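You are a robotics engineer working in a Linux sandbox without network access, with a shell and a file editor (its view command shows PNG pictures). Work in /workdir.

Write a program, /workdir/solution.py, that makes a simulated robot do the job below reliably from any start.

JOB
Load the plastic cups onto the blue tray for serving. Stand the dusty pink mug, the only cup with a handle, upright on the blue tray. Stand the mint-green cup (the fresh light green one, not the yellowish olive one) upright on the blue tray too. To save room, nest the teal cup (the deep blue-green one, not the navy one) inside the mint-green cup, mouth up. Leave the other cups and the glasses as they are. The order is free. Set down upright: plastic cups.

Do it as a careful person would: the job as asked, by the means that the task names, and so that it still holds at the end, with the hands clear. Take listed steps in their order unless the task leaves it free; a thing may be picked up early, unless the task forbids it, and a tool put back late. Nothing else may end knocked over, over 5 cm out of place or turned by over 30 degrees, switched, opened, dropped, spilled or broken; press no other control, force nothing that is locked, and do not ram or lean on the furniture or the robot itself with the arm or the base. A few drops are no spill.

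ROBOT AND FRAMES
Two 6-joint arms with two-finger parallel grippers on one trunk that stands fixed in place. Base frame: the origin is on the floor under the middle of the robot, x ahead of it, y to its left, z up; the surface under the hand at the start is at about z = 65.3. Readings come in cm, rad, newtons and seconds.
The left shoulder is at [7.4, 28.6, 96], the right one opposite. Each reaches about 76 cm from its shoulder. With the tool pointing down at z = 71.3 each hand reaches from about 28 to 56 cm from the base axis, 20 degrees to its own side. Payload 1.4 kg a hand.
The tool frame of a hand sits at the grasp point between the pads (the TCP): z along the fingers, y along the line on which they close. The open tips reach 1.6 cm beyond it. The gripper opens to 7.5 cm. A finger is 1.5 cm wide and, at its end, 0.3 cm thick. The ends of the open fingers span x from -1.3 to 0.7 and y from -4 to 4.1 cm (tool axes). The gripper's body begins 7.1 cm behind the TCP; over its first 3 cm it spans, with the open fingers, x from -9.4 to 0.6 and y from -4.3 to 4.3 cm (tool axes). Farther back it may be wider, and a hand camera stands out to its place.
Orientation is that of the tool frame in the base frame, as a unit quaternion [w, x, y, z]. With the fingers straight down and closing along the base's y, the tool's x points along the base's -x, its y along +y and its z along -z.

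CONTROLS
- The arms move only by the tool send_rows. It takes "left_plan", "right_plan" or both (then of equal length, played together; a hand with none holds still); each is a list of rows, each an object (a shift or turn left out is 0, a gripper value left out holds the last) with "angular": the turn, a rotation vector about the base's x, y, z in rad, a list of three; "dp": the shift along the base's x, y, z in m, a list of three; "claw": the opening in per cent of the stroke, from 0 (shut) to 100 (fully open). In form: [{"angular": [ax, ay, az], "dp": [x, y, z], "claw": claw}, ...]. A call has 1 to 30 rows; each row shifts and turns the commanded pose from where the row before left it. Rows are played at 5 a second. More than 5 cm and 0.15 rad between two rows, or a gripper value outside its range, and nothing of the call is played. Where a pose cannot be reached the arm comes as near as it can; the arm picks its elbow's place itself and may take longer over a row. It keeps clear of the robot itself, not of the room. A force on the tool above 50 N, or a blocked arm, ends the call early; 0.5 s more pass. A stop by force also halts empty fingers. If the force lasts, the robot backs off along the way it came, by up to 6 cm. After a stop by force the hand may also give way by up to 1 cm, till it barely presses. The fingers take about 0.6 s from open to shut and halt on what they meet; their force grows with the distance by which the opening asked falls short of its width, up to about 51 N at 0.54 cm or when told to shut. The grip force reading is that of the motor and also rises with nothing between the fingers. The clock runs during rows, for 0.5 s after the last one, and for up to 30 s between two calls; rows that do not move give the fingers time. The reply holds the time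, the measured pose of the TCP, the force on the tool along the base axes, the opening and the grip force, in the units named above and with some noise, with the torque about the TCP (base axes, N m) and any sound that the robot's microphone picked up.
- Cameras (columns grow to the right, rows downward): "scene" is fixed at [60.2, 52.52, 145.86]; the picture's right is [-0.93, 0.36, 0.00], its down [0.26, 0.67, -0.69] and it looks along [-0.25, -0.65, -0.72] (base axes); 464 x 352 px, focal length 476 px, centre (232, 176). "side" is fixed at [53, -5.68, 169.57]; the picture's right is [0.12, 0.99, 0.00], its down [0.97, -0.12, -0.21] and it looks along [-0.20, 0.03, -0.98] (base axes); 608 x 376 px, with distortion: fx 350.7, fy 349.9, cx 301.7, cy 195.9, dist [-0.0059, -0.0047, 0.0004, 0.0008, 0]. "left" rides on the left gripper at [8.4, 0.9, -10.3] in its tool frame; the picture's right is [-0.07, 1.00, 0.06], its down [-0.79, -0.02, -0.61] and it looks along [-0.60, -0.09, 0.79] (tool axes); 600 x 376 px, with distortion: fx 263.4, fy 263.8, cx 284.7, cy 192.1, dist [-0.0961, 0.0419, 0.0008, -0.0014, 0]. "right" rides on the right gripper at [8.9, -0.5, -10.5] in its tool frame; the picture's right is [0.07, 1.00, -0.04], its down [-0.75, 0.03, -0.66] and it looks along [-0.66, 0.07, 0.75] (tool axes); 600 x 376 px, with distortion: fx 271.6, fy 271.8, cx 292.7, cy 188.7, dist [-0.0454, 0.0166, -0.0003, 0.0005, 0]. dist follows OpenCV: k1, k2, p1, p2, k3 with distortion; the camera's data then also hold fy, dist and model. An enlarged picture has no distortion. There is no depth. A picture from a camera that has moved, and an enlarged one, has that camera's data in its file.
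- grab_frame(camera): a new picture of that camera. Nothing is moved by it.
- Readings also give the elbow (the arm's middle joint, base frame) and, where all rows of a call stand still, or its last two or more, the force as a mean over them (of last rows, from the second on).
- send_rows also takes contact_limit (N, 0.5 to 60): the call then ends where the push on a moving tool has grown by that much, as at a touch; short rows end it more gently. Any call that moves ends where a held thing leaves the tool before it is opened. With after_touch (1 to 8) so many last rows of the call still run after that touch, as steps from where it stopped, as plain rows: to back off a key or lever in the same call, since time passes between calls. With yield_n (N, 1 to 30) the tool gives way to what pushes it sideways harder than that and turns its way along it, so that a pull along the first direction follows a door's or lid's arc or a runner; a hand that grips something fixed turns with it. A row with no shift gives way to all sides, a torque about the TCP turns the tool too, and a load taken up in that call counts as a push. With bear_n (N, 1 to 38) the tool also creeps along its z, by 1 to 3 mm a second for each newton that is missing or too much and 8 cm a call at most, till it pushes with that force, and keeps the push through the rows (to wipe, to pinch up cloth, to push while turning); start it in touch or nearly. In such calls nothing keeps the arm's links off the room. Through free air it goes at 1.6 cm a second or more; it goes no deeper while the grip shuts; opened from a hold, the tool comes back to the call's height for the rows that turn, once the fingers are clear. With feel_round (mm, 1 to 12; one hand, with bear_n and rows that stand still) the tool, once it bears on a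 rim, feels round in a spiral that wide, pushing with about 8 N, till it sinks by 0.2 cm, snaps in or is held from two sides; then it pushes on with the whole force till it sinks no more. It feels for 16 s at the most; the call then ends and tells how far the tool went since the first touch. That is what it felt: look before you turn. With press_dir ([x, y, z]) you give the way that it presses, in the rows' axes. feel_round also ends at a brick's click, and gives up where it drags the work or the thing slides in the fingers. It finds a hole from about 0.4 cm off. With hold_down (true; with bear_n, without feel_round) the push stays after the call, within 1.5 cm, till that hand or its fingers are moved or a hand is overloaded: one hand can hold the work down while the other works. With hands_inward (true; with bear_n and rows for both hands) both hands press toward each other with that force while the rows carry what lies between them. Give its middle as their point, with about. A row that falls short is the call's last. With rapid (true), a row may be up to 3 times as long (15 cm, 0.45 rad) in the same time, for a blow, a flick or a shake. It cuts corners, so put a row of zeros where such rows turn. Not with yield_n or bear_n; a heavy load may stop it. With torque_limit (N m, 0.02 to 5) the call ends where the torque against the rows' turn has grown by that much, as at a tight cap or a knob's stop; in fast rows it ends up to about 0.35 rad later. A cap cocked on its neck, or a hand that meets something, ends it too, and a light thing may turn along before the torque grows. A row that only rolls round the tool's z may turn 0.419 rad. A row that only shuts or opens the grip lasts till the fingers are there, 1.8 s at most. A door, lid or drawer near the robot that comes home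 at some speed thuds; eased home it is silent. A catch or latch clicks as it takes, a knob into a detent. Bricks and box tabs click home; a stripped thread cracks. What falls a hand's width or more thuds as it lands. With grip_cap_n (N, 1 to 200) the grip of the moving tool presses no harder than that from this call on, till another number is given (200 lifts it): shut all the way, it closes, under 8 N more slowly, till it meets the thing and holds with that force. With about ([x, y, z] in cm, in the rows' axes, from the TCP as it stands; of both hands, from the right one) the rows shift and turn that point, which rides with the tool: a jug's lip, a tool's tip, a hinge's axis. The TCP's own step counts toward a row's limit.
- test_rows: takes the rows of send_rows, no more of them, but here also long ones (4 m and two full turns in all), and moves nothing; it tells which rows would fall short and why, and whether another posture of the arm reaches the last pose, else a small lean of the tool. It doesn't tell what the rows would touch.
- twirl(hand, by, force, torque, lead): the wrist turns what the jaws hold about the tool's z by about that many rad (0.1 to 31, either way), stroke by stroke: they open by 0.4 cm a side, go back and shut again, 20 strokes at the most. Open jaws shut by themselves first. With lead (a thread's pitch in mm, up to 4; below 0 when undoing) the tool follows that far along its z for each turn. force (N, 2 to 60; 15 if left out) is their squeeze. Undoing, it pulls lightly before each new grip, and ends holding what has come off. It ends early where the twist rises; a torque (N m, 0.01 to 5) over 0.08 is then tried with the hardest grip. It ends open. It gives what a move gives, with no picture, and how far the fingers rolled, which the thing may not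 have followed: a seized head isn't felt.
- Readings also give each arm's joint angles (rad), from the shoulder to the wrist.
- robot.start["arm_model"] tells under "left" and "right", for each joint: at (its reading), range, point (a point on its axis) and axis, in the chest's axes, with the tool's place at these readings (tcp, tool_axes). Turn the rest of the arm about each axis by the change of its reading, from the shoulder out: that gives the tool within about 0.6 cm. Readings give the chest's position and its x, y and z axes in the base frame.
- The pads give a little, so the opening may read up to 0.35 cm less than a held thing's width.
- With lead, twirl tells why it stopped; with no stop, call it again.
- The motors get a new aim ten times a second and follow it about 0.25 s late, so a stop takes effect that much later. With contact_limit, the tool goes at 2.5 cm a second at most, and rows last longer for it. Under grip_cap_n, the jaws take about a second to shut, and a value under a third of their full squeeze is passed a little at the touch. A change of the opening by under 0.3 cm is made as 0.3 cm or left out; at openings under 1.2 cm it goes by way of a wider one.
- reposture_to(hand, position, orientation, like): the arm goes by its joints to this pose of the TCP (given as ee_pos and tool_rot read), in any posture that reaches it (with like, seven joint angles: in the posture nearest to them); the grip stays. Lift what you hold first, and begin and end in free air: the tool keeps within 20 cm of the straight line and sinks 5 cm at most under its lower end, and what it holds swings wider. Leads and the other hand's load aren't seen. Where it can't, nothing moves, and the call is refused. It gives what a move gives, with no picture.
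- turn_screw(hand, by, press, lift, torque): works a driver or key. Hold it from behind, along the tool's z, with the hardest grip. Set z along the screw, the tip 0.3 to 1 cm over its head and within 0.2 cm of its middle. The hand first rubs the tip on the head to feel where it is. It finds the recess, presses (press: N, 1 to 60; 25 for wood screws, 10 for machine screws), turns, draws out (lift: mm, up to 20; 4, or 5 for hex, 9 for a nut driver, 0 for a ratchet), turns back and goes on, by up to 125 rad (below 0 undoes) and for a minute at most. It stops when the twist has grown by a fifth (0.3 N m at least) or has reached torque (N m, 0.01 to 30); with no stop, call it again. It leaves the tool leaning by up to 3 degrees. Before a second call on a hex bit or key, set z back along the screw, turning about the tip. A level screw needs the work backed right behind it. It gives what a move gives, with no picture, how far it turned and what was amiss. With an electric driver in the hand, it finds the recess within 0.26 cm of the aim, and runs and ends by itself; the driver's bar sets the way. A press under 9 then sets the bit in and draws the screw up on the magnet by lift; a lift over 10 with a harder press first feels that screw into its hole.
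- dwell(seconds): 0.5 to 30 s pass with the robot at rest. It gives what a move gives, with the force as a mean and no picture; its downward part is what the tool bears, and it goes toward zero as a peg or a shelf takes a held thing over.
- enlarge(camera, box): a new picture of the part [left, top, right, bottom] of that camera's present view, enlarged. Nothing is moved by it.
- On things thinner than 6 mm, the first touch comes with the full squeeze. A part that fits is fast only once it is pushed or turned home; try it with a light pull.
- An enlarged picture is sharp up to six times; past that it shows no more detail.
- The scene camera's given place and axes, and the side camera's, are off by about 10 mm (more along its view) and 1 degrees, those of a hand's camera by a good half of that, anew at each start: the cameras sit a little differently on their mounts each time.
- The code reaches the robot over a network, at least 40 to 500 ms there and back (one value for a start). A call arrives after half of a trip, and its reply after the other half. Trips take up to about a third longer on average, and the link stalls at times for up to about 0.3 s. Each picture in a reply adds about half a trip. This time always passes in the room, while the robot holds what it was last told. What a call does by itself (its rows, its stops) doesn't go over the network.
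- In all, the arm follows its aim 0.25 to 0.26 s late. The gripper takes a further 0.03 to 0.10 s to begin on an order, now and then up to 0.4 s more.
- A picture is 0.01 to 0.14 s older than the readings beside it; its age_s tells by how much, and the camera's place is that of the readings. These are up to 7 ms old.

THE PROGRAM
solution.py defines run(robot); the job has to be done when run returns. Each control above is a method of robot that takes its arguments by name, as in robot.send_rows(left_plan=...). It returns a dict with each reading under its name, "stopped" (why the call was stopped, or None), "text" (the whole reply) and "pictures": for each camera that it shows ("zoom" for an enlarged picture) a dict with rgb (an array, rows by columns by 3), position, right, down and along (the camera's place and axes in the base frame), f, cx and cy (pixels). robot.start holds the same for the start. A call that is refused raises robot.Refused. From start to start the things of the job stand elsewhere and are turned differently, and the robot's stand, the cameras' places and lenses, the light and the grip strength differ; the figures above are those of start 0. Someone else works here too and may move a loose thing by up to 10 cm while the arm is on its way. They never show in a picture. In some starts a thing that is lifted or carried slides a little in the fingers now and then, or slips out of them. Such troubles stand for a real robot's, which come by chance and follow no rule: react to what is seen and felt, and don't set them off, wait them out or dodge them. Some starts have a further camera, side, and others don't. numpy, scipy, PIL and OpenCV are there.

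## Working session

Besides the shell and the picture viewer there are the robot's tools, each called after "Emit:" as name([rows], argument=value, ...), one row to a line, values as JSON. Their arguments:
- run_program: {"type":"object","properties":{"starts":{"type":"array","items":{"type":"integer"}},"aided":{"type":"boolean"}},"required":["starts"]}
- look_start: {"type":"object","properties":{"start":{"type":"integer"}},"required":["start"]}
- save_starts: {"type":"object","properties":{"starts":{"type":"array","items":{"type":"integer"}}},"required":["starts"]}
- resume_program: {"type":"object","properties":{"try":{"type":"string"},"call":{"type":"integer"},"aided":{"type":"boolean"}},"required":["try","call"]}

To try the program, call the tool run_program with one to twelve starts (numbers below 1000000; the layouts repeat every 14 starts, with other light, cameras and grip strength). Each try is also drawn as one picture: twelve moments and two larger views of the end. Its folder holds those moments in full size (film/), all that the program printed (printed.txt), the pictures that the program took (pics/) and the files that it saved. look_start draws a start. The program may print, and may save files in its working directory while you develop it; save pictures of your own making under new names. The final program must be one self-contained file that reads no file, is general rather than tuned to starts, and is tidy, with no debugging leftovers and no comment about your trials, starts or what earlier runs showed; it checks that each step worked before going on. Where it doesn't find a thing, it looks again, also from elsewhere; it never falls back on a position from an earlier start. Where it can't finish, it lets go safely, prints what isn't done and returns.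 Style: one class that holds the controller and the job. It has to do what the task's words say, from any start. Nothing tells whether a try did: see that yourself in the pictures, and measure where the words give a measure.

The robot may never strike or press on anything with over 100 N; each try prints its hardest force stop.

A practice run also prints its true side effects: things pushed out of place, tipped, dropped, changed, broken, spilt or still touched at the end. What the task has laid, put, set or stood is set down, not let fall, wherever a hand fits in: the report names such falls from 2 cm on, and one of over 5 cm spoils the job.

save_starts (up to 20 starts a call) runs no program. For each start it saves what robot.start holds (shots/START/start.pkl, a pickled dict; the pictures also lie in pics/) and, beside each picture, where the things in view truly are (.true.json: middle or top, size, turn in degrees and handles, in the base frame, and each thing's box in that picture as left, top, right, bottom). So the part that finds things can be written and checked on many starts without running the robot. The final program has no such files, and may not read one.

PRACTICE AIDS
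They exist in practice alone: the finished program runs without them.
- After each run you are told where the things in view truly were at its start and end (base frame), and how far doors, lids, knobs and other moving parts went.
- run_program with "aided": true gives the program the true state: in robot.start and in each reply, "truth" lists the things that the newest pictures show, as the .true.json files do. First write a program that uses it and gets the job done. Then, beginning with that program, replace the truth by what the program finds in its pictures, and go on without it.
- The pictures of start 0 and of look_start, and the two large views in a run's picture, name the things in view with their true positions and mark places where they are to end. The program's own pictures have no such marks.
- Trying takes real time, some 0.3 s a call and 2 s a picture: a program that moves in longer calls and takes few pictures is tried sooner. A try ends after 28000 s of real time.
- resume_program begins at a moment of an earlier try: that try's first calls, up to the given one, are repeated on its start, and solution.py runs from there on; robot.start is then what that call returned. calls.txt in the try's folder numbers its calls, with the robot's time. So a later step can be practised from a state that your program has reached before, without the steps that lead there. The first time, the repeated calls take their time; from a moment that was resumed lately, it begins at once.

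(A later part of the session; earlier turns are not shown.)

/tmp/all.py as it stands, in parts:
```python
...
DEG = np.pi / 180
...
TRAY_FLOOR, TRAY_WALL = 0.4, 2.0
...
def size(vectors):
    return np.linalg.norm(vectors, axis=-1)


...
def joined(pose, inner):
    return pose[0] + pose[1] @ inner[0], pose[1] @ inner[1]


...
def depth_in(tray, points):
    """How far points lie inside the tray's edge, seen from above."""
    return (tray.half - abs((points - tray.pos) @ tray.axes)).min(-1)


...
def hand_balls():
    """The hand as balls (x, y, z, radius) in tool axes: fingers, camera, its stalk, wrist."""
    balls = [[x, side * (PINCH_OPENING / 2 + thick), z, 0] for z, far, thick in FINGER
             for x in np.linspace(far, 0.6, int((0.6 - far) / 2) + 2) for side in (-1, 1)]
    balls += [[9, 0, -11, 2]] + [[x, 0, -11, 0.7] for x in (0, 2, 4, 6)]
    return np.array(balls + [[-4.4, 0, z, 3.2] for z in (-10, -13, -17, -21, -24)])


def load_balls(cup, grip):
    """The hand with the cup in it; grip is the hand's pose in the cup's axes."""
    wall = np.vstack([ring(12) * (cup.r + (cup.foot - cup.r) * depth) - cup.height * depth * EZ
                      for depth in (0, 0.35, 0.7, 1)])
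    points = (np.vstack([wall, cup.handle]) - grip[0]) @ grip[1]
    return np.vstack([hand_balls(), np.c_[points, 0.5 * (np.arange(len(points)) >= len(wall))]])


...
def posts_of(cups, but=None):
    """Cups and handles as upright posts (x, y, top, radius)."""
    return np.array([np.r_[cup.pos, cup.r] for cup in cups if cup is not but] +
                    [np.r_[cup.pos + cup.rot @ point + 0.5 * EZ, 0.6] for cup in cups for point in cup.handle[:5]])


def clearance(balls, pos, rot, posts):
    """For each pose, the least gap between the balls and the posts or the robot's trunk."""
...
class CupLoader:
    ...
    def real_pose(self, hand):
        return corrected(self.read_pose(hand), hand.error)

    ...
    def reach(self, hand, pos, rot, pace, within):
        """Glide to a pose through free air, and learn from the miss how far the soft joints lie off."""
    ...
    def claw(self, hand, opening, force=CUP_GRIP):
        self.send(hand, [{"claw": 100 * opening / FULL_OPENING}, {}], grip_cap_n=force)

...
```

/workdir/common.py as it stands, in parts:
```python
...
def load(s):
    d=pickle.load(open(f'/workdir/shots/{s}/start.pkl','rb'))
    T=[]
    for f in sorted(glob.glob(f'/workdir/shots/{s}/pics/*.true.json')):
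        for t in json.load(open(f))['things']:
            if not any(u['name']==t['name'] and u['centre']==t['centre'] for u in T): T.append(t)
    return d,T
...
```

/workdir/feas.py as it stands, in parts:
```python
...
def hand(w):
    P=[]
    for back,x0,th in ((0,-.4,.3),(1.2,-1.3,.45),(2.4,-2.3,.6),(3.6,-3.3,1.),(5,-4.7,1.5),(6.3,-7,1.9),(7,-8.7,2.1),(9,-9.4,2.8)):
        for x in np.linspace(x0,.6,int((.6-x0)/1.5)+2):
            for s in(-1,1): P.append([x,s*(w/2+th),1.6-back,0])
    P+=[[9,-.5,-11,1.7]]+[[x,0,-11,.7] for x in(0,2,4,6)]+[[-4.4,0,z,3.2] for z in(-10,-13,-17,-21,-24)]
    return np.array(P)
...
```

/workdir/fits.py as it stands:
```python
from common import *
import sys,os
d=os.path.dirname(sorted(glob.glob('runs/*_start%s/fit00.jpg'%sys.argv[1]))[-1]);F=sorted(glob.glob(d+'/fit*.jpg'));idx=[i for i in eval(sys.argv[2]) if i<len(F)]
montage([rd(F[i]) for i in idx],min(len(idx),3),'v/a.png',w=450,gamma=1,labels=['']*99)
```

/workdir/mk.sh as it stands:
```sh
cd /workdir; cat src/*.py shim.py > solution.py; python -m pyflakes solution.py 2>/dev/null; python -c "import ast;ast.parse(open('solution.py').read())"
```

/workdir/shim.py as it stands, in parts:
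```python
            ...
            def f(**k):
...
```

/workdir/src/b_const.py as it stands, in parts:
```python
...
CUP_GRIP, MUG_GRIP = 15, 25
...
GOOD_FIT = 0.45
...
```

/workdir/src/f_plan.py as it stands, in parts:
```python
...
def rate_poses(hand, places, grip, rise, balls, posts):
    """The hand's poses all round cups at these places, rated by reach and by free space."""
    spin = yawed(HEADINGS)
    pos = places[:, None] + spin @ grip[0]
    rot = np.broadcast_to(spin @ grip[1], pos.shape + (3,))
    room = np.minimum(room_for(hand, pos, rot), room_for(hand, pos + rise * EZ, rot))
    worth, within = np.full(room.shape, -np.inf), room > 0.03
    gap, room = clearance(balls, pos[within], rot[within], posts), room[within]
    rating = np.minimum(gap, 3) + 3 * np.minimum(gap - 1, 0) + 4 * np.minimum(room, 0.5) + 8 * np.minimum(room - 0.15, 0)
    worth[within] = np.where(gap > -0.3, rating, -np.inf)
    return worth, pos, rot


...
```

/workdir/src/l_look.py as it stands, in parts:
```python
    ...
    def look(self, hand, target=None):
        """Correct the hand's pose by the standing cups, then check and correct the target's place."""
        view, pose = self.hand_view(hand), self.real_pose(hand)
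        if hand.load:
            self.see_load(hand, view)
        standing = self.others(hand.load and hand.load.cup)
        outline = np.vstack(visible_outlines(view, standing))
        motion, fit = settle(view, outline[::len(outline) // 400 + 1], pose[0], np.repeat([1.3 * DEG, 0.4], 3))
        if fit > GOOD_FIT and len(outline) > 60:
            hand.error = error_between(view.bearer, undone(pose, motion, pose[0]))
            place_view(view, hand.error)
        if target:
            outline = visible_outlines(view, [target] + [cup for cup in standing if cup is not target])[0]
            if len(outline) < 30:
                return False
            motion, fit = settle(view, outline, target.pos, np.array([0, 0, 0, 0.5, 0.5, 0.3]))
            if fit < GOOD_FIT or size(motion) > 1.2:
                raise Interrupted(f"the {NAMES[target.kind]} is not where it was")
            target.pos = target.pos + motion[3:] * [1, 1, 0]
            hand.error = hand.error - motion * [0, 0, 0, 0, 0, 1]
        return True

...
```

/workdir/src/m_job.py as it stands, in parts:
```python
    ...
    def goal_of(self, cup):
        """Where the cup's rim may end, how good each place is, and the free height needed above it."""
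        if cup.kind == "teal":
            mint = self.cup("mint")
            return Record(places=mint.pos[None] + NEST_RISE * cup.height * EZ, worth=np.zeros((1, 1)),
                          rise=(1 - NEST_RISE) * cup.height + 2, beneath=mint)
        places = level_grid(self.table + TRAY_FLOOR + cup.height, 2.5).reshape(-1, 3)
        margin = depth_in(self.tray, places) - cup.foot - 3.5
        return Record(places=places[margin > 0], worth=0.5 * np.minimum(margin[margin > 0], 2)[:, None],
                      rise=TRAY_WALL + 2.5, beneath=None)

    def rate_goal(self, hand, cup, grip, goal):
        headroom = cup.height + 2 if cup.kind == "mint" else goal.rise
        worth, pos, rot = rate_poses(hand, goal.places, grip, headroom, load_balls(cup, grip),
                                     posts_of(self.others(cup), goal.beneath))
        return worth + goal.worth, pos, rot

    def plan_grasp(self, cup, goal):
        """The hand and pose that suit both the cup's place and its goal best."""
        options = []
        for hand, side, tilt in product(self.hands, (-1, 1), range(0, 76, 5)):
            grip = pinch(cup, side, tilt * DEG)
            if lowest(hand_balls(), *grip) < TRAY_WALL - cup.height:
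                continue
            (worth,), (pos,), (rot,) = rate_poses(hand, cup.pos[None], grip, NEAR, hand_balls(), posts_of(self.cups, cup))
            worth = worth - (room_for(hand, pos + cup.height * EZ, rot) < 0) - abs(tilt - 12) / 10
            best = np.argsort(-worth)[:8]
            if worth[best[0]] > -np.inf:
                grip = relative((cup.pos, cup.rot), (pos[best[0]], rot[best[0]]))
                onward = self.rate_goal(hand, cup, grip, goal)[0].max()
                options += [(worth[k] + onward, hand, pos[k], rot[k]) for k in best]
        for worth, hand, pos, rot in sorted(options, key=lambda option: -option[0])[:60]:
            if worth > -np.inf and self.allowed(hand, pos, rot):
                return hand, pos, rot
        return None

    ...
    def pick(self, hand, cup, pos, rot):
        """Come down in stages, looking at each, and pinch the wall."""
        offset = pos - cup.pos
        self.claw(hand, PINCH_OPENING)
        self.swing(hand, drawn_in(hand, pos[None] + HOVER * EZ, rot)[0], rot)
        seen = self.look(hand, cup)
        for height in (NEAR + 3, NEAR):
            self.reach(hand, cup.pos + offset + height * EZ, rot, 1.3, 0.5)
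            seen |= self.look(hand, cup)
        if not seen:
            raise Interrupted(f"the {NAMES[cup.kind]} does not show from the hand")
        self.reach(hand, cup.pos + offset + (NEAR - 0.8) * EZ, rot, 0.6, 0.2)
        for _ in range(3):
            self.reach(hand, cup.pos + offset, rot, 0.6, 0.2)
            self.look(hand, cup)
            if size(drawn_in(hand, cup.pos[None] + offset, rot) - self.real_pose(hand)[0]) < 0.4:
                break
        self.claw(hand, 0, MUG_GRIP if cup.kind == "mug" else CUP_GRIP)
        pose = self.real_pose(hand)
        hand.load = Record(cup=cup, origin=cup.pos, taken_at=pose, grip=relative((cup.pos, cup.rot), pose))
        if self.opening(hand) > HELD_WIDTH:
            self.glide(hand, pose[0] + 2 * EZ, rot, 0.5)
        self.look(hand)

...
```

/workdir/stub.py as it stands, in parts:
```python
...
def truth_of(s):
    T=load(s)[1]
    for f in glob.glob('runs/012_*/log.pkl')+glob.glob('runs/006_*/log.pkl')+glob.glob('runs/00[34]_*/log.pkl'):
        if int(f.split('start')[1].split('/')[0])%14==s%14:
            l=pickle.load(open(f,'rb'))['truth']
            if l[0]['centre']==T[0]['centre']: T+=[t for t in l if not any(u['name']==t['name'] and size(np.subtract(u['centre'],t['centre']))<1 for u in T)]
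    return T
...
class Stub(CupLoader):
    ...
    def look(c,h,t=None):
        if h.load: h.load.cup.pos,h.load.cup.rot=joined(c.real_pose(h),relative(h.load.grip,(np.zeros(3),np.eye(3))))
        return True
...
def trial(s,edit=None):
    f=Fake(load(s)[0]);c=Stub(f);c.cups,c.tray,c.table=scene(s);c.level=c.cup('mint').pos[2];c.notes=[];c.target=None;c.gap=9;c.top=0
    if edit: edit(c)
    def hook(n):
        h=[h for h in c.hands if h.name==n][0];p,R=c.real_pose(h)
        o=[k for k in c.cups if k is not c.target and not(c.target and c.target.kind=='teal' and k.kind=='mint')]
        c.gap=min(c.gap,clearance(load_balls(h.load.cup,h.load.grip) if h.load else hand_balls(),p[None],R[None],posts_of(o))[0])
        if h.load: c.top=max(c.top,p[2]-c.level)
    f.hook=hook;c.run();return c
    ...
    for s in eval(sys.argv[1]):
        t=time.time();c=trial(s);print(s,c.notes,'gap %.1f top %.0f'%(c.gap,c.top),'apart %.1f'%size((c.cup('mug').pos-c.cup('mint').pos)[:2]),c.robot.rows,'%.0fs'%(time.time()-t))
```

```bash
cd /workdir && rm /tmp/T*.pkl; sed -i "s/+glob.glob('runs\/006_\*\/log.pkl')//" stub.py; export OMP_NUM_THREADS=1; python stub.py "[3,4,5,7,8,9]" | grep -v "^The mug"; sh mk.sh
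```

```text
3 ['mint l hd-90 t10 g3.8 r0.99', 'teal l hd-78 t10 g3.4 r0.98', 'mug l hd-60 t40 g1.9 r0.49'] gap 1.0 top 13 apart 15.8 1029 6s
4 ['mint l hd-30 t10 g3.3 r1.02', 'teal l hd-96 t10 g3.3 r1.10', 'mug l hd12 t25 g3.2 r0.50'] gap 1.8 top 16 apart 12.7 1104 9s
5 ['mint l hd-108 t10 g4.8 r0.92', 'teal l hd-90 t10 g3.4 r0.89', 'mug l hd-66 t55 g1.2 r0.49'] gap 1.2 top 15 apart 17.7 994 5s
7 ['mint l hd-90 t10 g3.0 r0.98', 'teal r hd-36 t30 g3.3 r0.66', 'mug l hd-108 t10 g3.3 r0.87'] gap 1.8 top 16 apart 10.0 1072 11s
8 ['mint l hd-84 t10 g3.0 r0.58', 'teal r hd60 t10 g3.8 r0.90', 'mug r hd-36 t25 g2.9 r1.20'] gap 1.3 top 14 apart 10.3 1342 9s
9 ['mint l hd-84 t10 g3.1 r0.91', 'teal l hd-144 t10 g3.7 r0.53', 'mug l hd-18 t45 g2.9 r0.54'] gap 0.6 top 17 apart 15.8 1344 7s
```

Emit:
run_program(starts=[44,35], aided=true)

```text
start 44: the program ran to its end; ended at 506 s after 218 calls; force stops 0; side effects: none; picture: runs/023_start44/film.png
truly, at the start (base frame, cm): mug middle [73.4, -6.7, 77.7], turned -179.0 degrees; tray middle [62.3, 15.2, 73.4], turned 89.0 degrees; mint plastic cup middle [46.1, -1.1, 77.5], turned -107.0 degrees; plastic cup middle [29.6, -6.9, 77.5], turned 25.0 degrees; slim glass middle [38.5, 15.4, 79.3], turned -17.0 degrees; floral glass middle [38.0, 23.9, 78.7], turned 33.0 degrees; plain highball glass middle [32.0, 31.6, 79.1], turned -17.0 degrees; faceted glass middle [37.8, 5.4, 78.3], turned 36.0 degrees; short glass middle [33.7, 39.5, 76.8], turned 94.0 degrees; plastic cup middle [43.5, -10.4, 77.5], turned -67.0 degrees; short glass middle [33.3, 48.1, 76.8], turned 154.0 degrees; pale grey plastic cup middle [57.9, -6.1, 77.5], turned 104.0 degrees; olive plastic cup middle [59.7, -25.1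, 77.5], turned -124.0 degrees
truly, at the end (base frame, cm): mug middle [61.5, 11.2, 78.1], turned -145.0 degrees; tray middle [62.3, 15.2, 73.4], turned 89.0 degrees; mint plastic cup middle [52.0, 21.3, 77.9], turned -67.0 degrees; plastic cup middle [52.0, 21.3, 81.1], turned 116.0 degrees; short glass middle [33.3, 48.1, 76.8], turned 154.0 degrees; plain highball glass middle [32.0, 31.6, 79.1], turned -17.0 degrees; short glass middle [33.7, 39.5, 76.8], turned 94.0 degrees; short glass middle [32.6, 59.5, 76.8], turned 161.0 degrees; floral glass middle [38.0, 23.9, 78.7], turned 33.0 degrees; short glass middle [32.7, 70.2, 76.8], turned 108.0 degrees; dimpled glass middle [45.0, 63.1, 76.4], turned 108.0 degrees; slim glass middle [38.5, 15.4, 79.3], turned -17.0 degrees
['mint l hd-18 t15 gap4.2 room0.63', 'teal l hd-144 t15 gap4.4 room0.53', 'mug r hd36 t69 gap1.1 room0.42', 't266 look: the mug is not where it was', 'mug r hd36 t69 gap1.1 room0.44'] undone [] real 446s

start 35: the program ran to its end; ended at 454 s after 192 calls; force stops 0; side effects: none; picture: runs/023_start35/film.png
truly, at the start (base frame, cm): mug middle [22.9, -0.2, 71.5], turned 98.0 degrees; tray middle [55.9, 8.4, 67.7], turned 88.0 degrees; mint plastic cup middle [37.6, -5.1, 71.3], turned -97.0 degrees; plastic cup middle [51.8, -14.4, 71.3], turned -17.0 degrees; plastic cup middle [35.7, -13.5, 71.3], turned -73.0 degrees; navy plastic cup middle [41.3, -21.2, 71.3], turned -145.0 degrees; pale grey plastic cup middle [45.2, -9.3, 71.3], turned 87.0 degrees; olive plastic cup middle [49.3, -27.1, 71.3], turned -105.0 degrees; slim glass middle [33.8, 10.8, 73.3], turned -23.0 degrees; faceted glass middle [33.6, 4.0, 72.4], turned 52.0 degrees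; floral glass middle [34.2, 18.6, 72.8], turned 27.0 degrees; plain highball glass middle [26.9, 26.1, 73.2], turned -63.0 degrees; dark grey plastic cup middle [62.8, -18.5, 71.3], turned 98.0 degrees; short glass middle [27.8, 36.0, 70.9], turned 79.0 degrees
truly, at the end (base frame, cm): mug middle [56.2, 9.1, 71.9], turned -106.0 degrees; tray middle [56.0, 8.5, 67.7], turned 88.0 degrees; mint plastic cup middle [47.2, 7.0, 71.6], turned -77.0 degrees; plastic cup middle [47.2, 7.0, 74.5], turned 101.0 degrees; short glass middle [27.8, 36.0, 70.9], turned 79.0 degrees; plain highball glass middle [26.9, 26.1, 73.2], turned -63.0 degrees; short glass middle [32.5, 50.9, 70.9], turned 103.0 degrees; short glass middle [36.1, 41.2, 70.9], turned 87.0 degrees; short glass middle [33.8, 61.9, 70.9], turned 102.0 degrees; floral glass middle [34.2, 18.6, 72.8], turned 27.0 degrees; dimpled glass middle [44.5, 54.1, 70.6], turned 102.0 degrees
['mint l hd-90 t10 gap3.1 room1.01', 'teal r hd-18 t15 gap3.4 room0.58', 'mug l hd-108 t10 gap3.6 room0.91'] undone [] real 437s
```

```bash
cd /workdir && awk '/PLAN mug/{p=1} p' runs/023_start44/out.txt | sed -E 's/\| mint.*//; s/  mint \[.*//; s/ F \[.*//' | cut -c1-170
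```

```text
PLAN mug r hd36 t69 gap1.1 room0.42
    claw 3.0 3.01 [ 19.4 -45.  103.8]
    fit look 0 0.00 [0. 0. 0.] [0.0, 0.0, 0.0]
  LOOK 21 t262 r [73.3 -2.5 96. ] w 3.01 err [-1.7  1.5 -0.2] [ 0.4 -0.  -0.3]
    glide [73.3 -2.4 89.8] miss [-0.02, 0.05, 0.09]
    fit look 58 0.85 [-0.6 -1.4 -1. ] [0.12, -0.12, 1.02]
    fit look 58 0.78 [ 0. -0. -0.] [0.32, -0.46, 1.13]
  LOOK 22 t266 r [73.3 -2.3 89.8] w 3.01 err [-1.7  1.5 -0.2] [ 0.4 -0.  -0.3]
Looking again: the mug is not where it was
    glide [73.3 -2.3 95.8] miss [0.01, 0.01, -0.59]
    claw 0 0.06 [ 19.  -45.  104.2]
    claw 0 0.0 [ 19.2  44.9 104.1]
SURVEY t347 table 72.625510972664 [('mug', array([75.1, -6.2, 83.4])), ('teal', array([52.3, 21.7, 86.4])), ('mint', array([52.3, 21.7, 83.3]))] 14 (array([62.5, 15.5, 74
PLAN mug r hd36 t69 gap1.1 room0.44
    claw 3.0 3.04 [ 19.  -44.9 104.2]
    fit look 0 0.00 [0. 0. 0.] [0.0, 0.0, 0.0]
  LOOK 23 t363 r [73.3 -2.8 96.1] w 3.04 err [-2.2  1.3 -0.6] [ 0.3 -0.  -0.3]
    glide [73.2 -2.7 90.1] miss [0.05, 0.13, 0.13]
    fit look 56 0.84 [-0.8 -1.2  0.5] [0.21, 0.08, 0.68]
    fit look 56 0.81 [-0.  0. -0.] [-0.09, -0.42, 0.84]
  LOOK 24 t367 r [73.3 -2.6 89.4] w 3.04 err [-2.2  1.3 -0.6] [ 0.3 -0.  -1.1]
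    glide [73.1 -3.1 87.1] miss [0.12, 0.07, 0.36]
    fit look 144 0.84 [-1.8 -0.2 -0.3] [0.16, 0.23, -0.08]
    fit look 145 0.84 [ 0. -0. -0.] [0.38, 0.33, -0.01]
  LOOK 25 t370 r [73.1 -3.3 87.6] w 3.04 err [-0.3  1.5 -0.2] [ 0.2 -0.2 -1. ]
    glide [73.5 -2.8 86.3] miss [0.07, -0.15, -0.09]
    glide [73.5 -2.8 83.1] miss [-0.21, -0.06, -0.63]
    glide [73.5 -2.8 83.1] miss [0.09, 0.15, 0.31]
    glide [73.5 -2.8 83.1] miss [0.09, 0.07, 0.32]
    glide [73.5 -2.8 83.1] miss [0.09, 0.08, 0.11]
    fit look 79 0.61 [0.6 0.1 1.5] [0.49, 0.71, -0.33]
    fit look 43 0.63 [-0.  0. -0.] [0.1, 0.04, -0.23]
  LOOK 26 t382 r [73.1 -3.4 83.8] w 3.04 err [-0.9  1.4 -1.8] [-0.3 -0.9 -0.5]
    glide [73.6 -2.7 83.1] miss [-0.02, -0.11, -0.11]
    fit look 71 0.64 [-0.3 -1.4  1. ] [0.13, 0.41, 0.12]
    fit look 49 0.68 [ 0.  0. -0.] [0.1, 0.17, 0.32]
  LOOK 27 t386 r [73.5 -3.3 82.6] w 3.04 err [-0.6  2.9 -2.7] [-0.5 -1.4 -0.9]  mug [73.5, -6.4, 77.8] t3 
    glide [73.7 -2.6 83.1] miss [-0.06, -0.14, -0.25]
    glide [73.7 -2.6 83.1] miss [0.06, 0.03, -0.09]
    fit look 80 0.56 [-0.4 -0.5  1.2] [0.33, 0.4, -0.42]
    fit look 62 0.59 [-0. -0.  0.] [-0.03, -0.02, 0.0]
  LOOK 28 t390 r [73.4 -2.9 83.4] w 3.04 err [-0.2  3.4 -3.9] [-0.8 -1.8 -0.5]  mug [73.5, -6.0, 78.0] t7 
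    claw 0 1.05 [73.6 -2.9 83.7]
    glide [73.6 -2.9 85.7] miss [-0.12, -0.13, -0.47]
    fit see_load 55 0.72 [-0.8  3.2  2. ] [-0.12, -0.4, 1.04]
    fit see_load 56 0.76 [0.1 0.5 2.8] [-0.09, -0.1, 0.02]
    fit look 4 0.00 [0. 0. 0.] [0.0, 0.0, 0.0]
  LOOK 29 t396 r [73.5 -3.1 85.2] w 0.99 err [-0.2  3.4 -3.9] [-0.8 -1.8 -0.5] tilt 5 depth -0.8 mug [73.7, -5.1, 79.1] t4 
  carry to [62.5 11.5 83.6]
    fit see_load 56 0.73 [-0.   0.9  2.3] [0.14, -0.04, 0.12]
    fit see_load 63 0.69 [ 0.  -0.5 -0.3] [0.0, 0.02, 0.0]
    fit look 129 0.67 [1.  0.4 2.3] [-0.89, -0.76, 0.94]
  LOOK 30 t406 r [60.2 14.7 86. ] w 0.99 err [-1.1  3.  -6.2] [ 0.1 -1.  -1.4] tilt 2 depth -0.9 mug [61.9, 11.7, 81.0] t2 
    glide [59.4 14.2 84.9] miss [-0.27, -0.11, -1.28]
    glide [59.4 14.2 84.9] miss [-0.33, -0.27, -0.98]
    glide [59.4 14.2 84.9] miss [0.05, 0.07, 0.09]
    fit see_load 65 0.68 [-0.3  0.8 -1.9] [0.17, 0.13, 0.01]
    fit see_load 66 0.68 [ 0.1 -0.  -0.9] [0.07, 0.06, 0.01]
    fit look 159 0.64 [ 0.1  0.3 -0.1] [0.13, -0.19, 0.05]
  LOOK 31 t415 r [59.3 14.4 84.9] w 0.99 err [-1.2  2.7 -6.1] [-0.  -0.9 -1.5] tilt 2 depth -0.9 mug [61.0, 11.3, 79.8] t1 
    glide [59.3 14.1 82.2] miss [0.13, 0.11, 0.97]
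    claw 2.2 2.17 [59.4 14.3 83.2]
    glide [59.4 14.3 87.2] miss [0.16, 0.06, 0.37]
    fit look 156 0.69 [-0.  -0.1 -2.7] [-0.3, 0.04, 0.12]
    fit look 46 0.71 [-0.  0.  0.] [-0.09, -0.09, -0.02]
  LOOK 32 t425 r [59.9 14.3 87.4] w 2.17 err [-1.3  2.7 -3.5] [ 0.3 -0.9 -1.6]  mug [61.5, 11.2, 78.1] t0 
    glide [59.9 14.3 95.9] miss [0.34, 0.15, 0.59]
    claw 0 0.0 [ 19.3 -44.8 105.2]
    claw 0 0.0 [ 19.   44.8 104.1]
SURVEY t506 table 72.5490601886224 [('mug', array([63.2, 12.3, 83.5])), ('teal', array([52.5, 21.6, 86.3])), ('mint', array([52.5, 21.6, 83.2]))] 14 (array([62.7, 15.3, 7
The mug and the nested cups stand on the blue tray.
```

```bash
cd /workdir && python fits.py 44 "range(24,33)"
```

```text
(no output)
```

View /workdir/v/a.png

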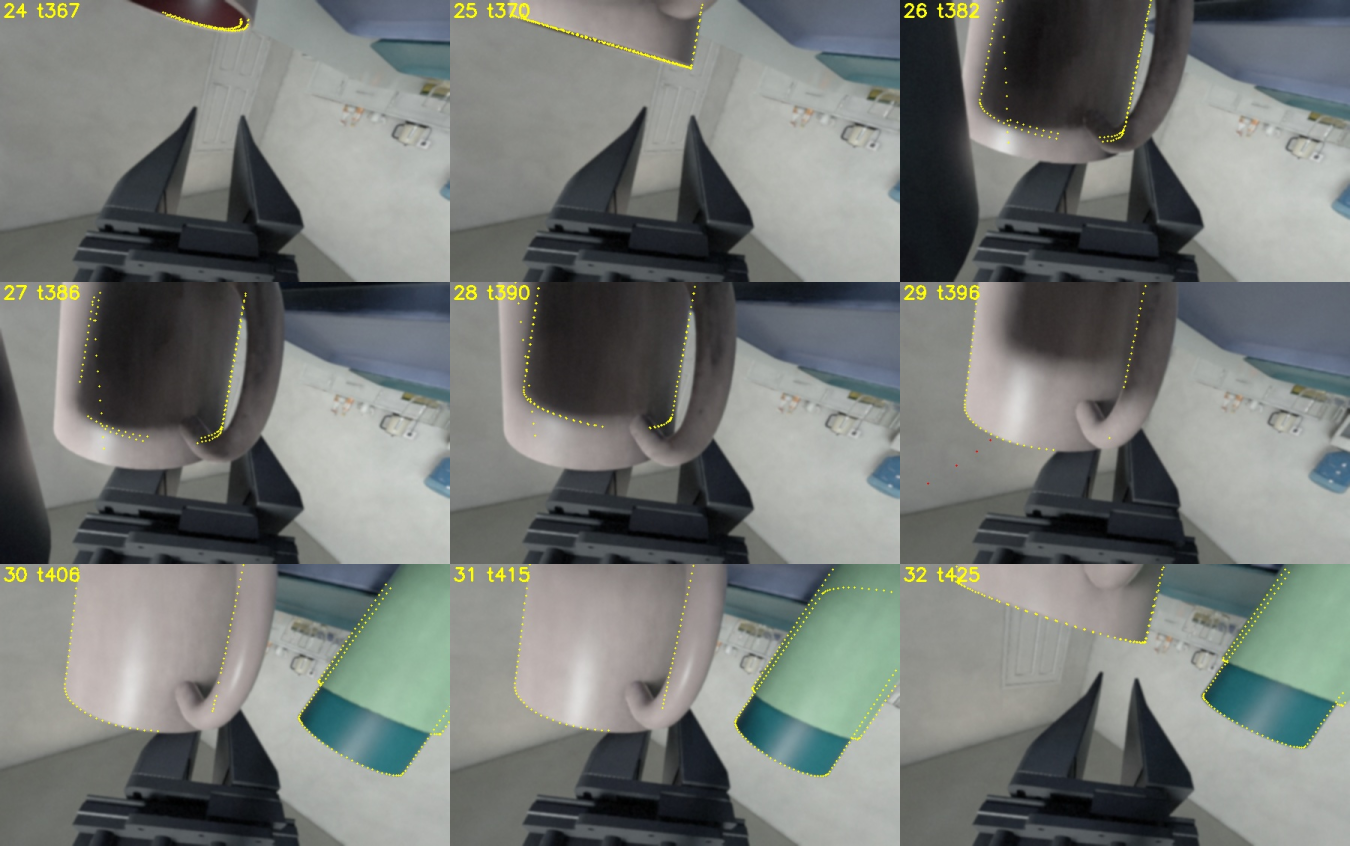

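```bash
cd /workdir && python - <<'E'
p='src/m_job.py';s=open(p).read()
old=s[s.index("        for _ in range(3):\n            self.reach(hand, cup.pos + offset, rot"):s.index("        self.claw(hand, 0, MUG_GRIP")]
new='''        self.reach(hand, cup.pos + offset, rot, 0.6, 0.2)
        if joined(self.real_pose(hand), hand.seat)[0][2] > cup.pos[2] + 1:
            self.look(hand, cup)
            if size(cup.pos + offset - self.real_pose(hand)[0]) > 0.4:
                self.reach(hand, cup.pos + offset, rot, 0.4, 0.2)
'''
s=s.replace(old,new);open(p,'w').write(s)
p='src/l_look.py';s=open(p).read()
s=s.replace("pose[0], np.repeat([1.3 * DEG, 0.4], 3))\n        if fit > GOOD_FIT and len(outline) > 60:","pose[0], DRIFT_SPREAD)\n        if fit > GOOD_FIT and len(outline) >= 30:")
open(p,'w').write(s)
open('src/b_const.py','a').write("DRIFT_SPREAD = np.array([1.3 * DEG] * 3 + [0.4, 0.4, 0.5])\n")
s=open('stub.py').read()
s=s.replace("    if edit: edit(c)\n","    if edit: edit(c)\n    for h in c.hands: h.seat=(np.array([9,0,-10.5]),np.eye(3))\n")
open('stub.py','w').write(s)
E
cat > t13.py <<'E'
from stub import *
o=Stub.carry
def carry(c,h,goal):
    cup=h.load.cup;w,p,R=c.rate_goal(h,cup,h.load.grip,goal);r=o(c,h,goal)
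    if cup.kind!='teal':
        print(cup.kind,'->',r,'tray',c.tray.pos,c.tray.half)
        xs=sorted(set(goal.places[:,0]));ys=sorted(set(goal.places[:,1]));W={tuple(q[:2]):v for q,v in zip(goal.places,w.max(1))}
        print('    ',*['%4.0f'%y for y in ys])
        for x in xs:
            if any(W.get((x,y),-np.inf)>-np.inf for y in ys): print('%4.0f'%x,*['%4.1f'%W.get((x,y),np.nan) for y in ys])
    return r
Stub.carry=carry
for s in(1,13): print(trial(s).notes)
E
export OMP_NUM_THREADS=1; python t13.py
```

```text
mint -> [52.5 11.5 77.6] tray [61.6  8.2 69.6] [11.7  17.45]
        4    6    9   12   14
  50  4.9  5.0  nan  nan  nan
  52  4.7  5.6  5.7  5.9  5.5
  55  3.9  5.1  5.3  5.5  5.0
  58 -inf -inf  4.0  4.9  4.4
mug -> [50.   4.  77.8] tray [61.6  8.2 69.6] [11.7  17.45]
        4    6    9   12   14
  50  1.9  nan  nan  nan  nan
  52 -1.8 -inf -inf -inf -inf
The mug and the nested cups stand on the blue tray.
['mint l hd-18 t10 g3.5 r0.65', 'teal l hd-108 t10 g3.5 r0.64', 'mug r hd-30 t15 g3.0 r0.54']
mint -> [55.  14.  76.5] tray [62.9 10.7 68.4] [12.45 17.7 ]
        6    9   12   14   16
  52  5.3  5.5  5.6  5.6  5.4
  55  5.2  5.4  5.6  5.7  5.3
  58 -inf  4.8  5.1  5.3  4.8
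  60 -inf -inf -inf  3.5  4.1
mug -> [52.5  6.5 77.2] tray [62.9 10.7 68.4] [12.45 17.7 ]
        6    9   12   14   16
  52  1.2 -inf -inf -inf -inf
  55 -2.6 -inf -inf -inf -inf
The mug and the nested cups stand on the blue tray.
['mint l hd-108 t10 g4.6 r0.65', 'teal l hd6 t10 g3.8 r0.60', 'mug r hd-24 t25 g2.9 r0.57']
```

```bash
cd /workdir && python - <<'E'
p='src/m_job.py';s=open(p).read()
old=s[s.index("        margin = depth_in(self.tray, places)"):s.index("    def rate_goal(")]
new='''        margin, mug = depth_in(self.tray, places) - cup.foot - 3.5, self.cup("mug")
        worth = 0.4 * np.minimum(margin, 2)
        if mug and mug is not cup:
            worth += 0.2 * np.minimum(size(places - mug.pos), 30)
        return Record(places=places[margin > 0], worth=worth[margin > 0, None], rise=TRAY_WALL + 2.5, beneath=None)

'''
s=s.replace(old,new);open(p,'w').write(s)
p='src/f_plan.py';s=open(p).read()
s=s.replace("3 * np.minimum(gap - 1, 0)","3 * np.minimum(gap - 1.5, 0)");open(p,'w').write(s)
E
export OMP_NUM_THREADS=1; python stub.py "range(14)" | grep -v "^The mug"; sh mk.sh
```

```text
0 ['mint l hd-90 t10 g3.5 r1.06', 'teal l hd-90 t10 g3.3 r0.57', 'mug r hd6 t25 g3.4 r1.07'] gap 1.9 top 14 apart 9.0 1173 7s
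1 ['mint l hd-72 t10 g3.0 r0.64', 'teal l hd-108 t10 g3.5 r0.64', 'mug r hd-30 t15 g3.0 r0.54'] gap 1.5 top 15 apart 10.3 1351 6s
2 ['mint l hd-0 t15 g3.0 r0.80', 'teal l hd-90 t15 g4.0 r0.65', 'mug r hd36 t69 g1.1 r0.38'] gap 0.7 top 16 apart 14.6 1364 6s
3 ['mint l hd-90 t10 g3.8 r0.99', 'teal l hd-78 t10 g3.4 r0.98', 'mug l hd-60 t40 g1.9 r0.49'] gap 1.1 top 15 apart 17.5 993 6s
4 ['mint l hd-30 t10 g3.3 r1.02', 'teal l hd-96 t10 g3.3 r1.10', 'mug l hd12 t25 g3.2 r0.50'] gap 1.8 top 16 apart 15.8 1014 8s
5 ['mint l hd-108 t10 g4.8 r0.92', 'teal l hd-90 t10 g3.4 r0.89', 'mug r hd-42 t40 g1.4 r0.57'] gap 1.2 top 15 apart 10.3 1181 5s
6 ['mint l hd-72 t15 g2.9 r0.83', 'teal l hd-108 t15 g3.9 r0.75', 'mug l hd-60 t50 g3.4 r0.72'] gap -0.1 top 18 apart 20.6 1273 8s
7 ['mint l hd-90 t10 g3.0 r0.98', 'teal r hd-48 t40 g2.7 r0.56', 'mug r hd66 t10 g3.0 r1.03'] gap 1.8 top 14 apart 10.6 1043 10s
8 ['mint l hd-84 t10 g3.0 r0.58', 'teal l hd-114 t10 g3.1 r0.63', 'mug r hd-42 t10 g2.9 r0.97'] gap 1.3 top 16 apart 9.0 1260 8s
9 ['mint l hd-84 t10 g3.1 r0.91', 'teal l hd-144 t10 g3.7 r0.53', 'mug l hd-18 t45 g2.9 r0.54'] gap 0.6 top 15 apart 15.8 1258 7s
10 ['mint l hd-90 t15 g4.2 r0.93', 'teal l hd6 t15 g3.0 r0.59', 'mug l hd-18 t74 g2.3 r0.47'] gap 2.0 top 14 apart 18.2 1309 5s
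11 ['mint l hd-6 t15 g3.5 r0.73', 'teal r hd-30 t50 g1.5 r0.52', 'mug r hd78 t45 g2.6 r0.63'] gap 0.4 top 15 apart 10.6 1245 7s
12 ['mint l hd-78 t15 g2.8 r0.75', 'teal l hd-0 t15 g3.4 r0.95', 'mug r hd-54 t20 g3.2 r0.63'] gap 1.2 top 19 apart 10.3 1370 8s
13 ['mint l hd-108 t10 g4.6 r0.65', 'teal l hd-108 t10 g3.6 r0.71', 'mug r hd-24 t25 g2.9 r0.57'] gap 0.6 top 18 apart 10.0 1311 6s
```

```bash
cd /workdir && python - <<'E'
p='src/m_job.py';s=open(p).read()
if "max(tilt - 50" not in s:
    s=s.replace(" - abs(tilt - 12) / 10\n"," - abs(tilt - 12) / 10 - max(tilt - 50, 0) / 6\n")
open(p,'w').write(s)
s=open('stub.py').read()
s=s.replace("        c.gap=min(c.gap,clearance(load_balls(h.load.cup,h.load.grip) if h.load else hand_balls(),p[None],R[None],posts_of(o))[0])\n",
"""        g=clearance(load_balls(h.load.cup,h.load.grip) if h.load else hand_balls(),p[None],R[None],posts_of(o))[0]
        if g<c.gap:
            import inspect;c.gap=g;c.where=(c.target and c.target.kind,[f.function for f in inspect.stack()[4:9]],p.round(0).tolist())
""").replace("c.robot.rows,","c.where if c.gap<1 else '',")
open('stub.py','w').write(s)
E
grep -n "tilt - 12" src/m_job.py; export OMP_NUM_THREADS=1; python stub.py "[2,6,9,10,11,13]" | grep -v "^The mug"
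```

```text
31:            worth = worth - (room_for(hand, pos + cup.height * EZ, rot) < 0) - abs(tilt - 12) / 10 - max(tilt - 50, 0) / 6
2 ['mint l hd-0 t15 g3.0 r0.80', 'teal l hd-90 t15 g4.0 r0.65', 'mug r hd36 t69 g1.1 r0.38'] gap 0.7 top 16 apart 14.6 ('mug', ['travel', 'carry', 'do_step', 'run', 'trial'], [73.0, -3.0, 87.0]) 7s
6 ['mint l hd-72 t15 g2.9 r0.83', 'teal l hd-108 t15 g3.9 r0.75', 'mug l hd-60 t50 g3.4 r0.72'] gap -0.1 top 18 apart 20.6 ('teal', ['travel', 'glide', 'pick', 'do_step', 'run'], [23.0, -1.0, 84.0]) 9s
9 ['mint l hd-84 t10 g3.1 r0.91', 'teal l hd-144 t10 g3.7 r0.53', 'mug l hd-18 t45 g2.9 r0.54'] gap 0.6 top 15 apart 15.8 ('mint', ['travel', 'glide', 'pick', 'do_step', 'run'], [42.0, 3.0, 78.0]) 6s
10 ['mint l hd-90 t15 g4.2 r0.93', 'teal l hd6 t15 g3.0 r0.59', 'mug r hd-36 t55 g1.2 r0.34'] gap 0.9 top 14 apart 10.6 ('mug', ['travel', 'glide', 'reach', 'pick', 'do_step'], [66.0, -11.0, 77.0]) 4s
11 ['mint l hd-6 t15 g3.5 r0.73', 'teal r hd-30 t50 g1.5 r0.52', 'mug r hd78 t45 g2.6 r0.63'] gap 0.4 top 15 apart 10.6 ('mint', ['travel', 'glide', 'pick', 'do_step', 'run'], [46.0, -3.0, 77.0]) 6s
13 ['mint l hd-108 t10 g4.6 r0.65', 'teal l hd-108 t10 g3.6 r0.71', 'mug r hd-24 t25 g2.9 r0.57'] gap 0.6 top 18 apart 10.0 ('teal', ['travel', 'glide', 'pick', 'do_step', 'run'], [44.0, -4.0, 76.0]) 5s
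```

```bash
cd /workdir && sh mk.sh
```

```text
(no output)
```

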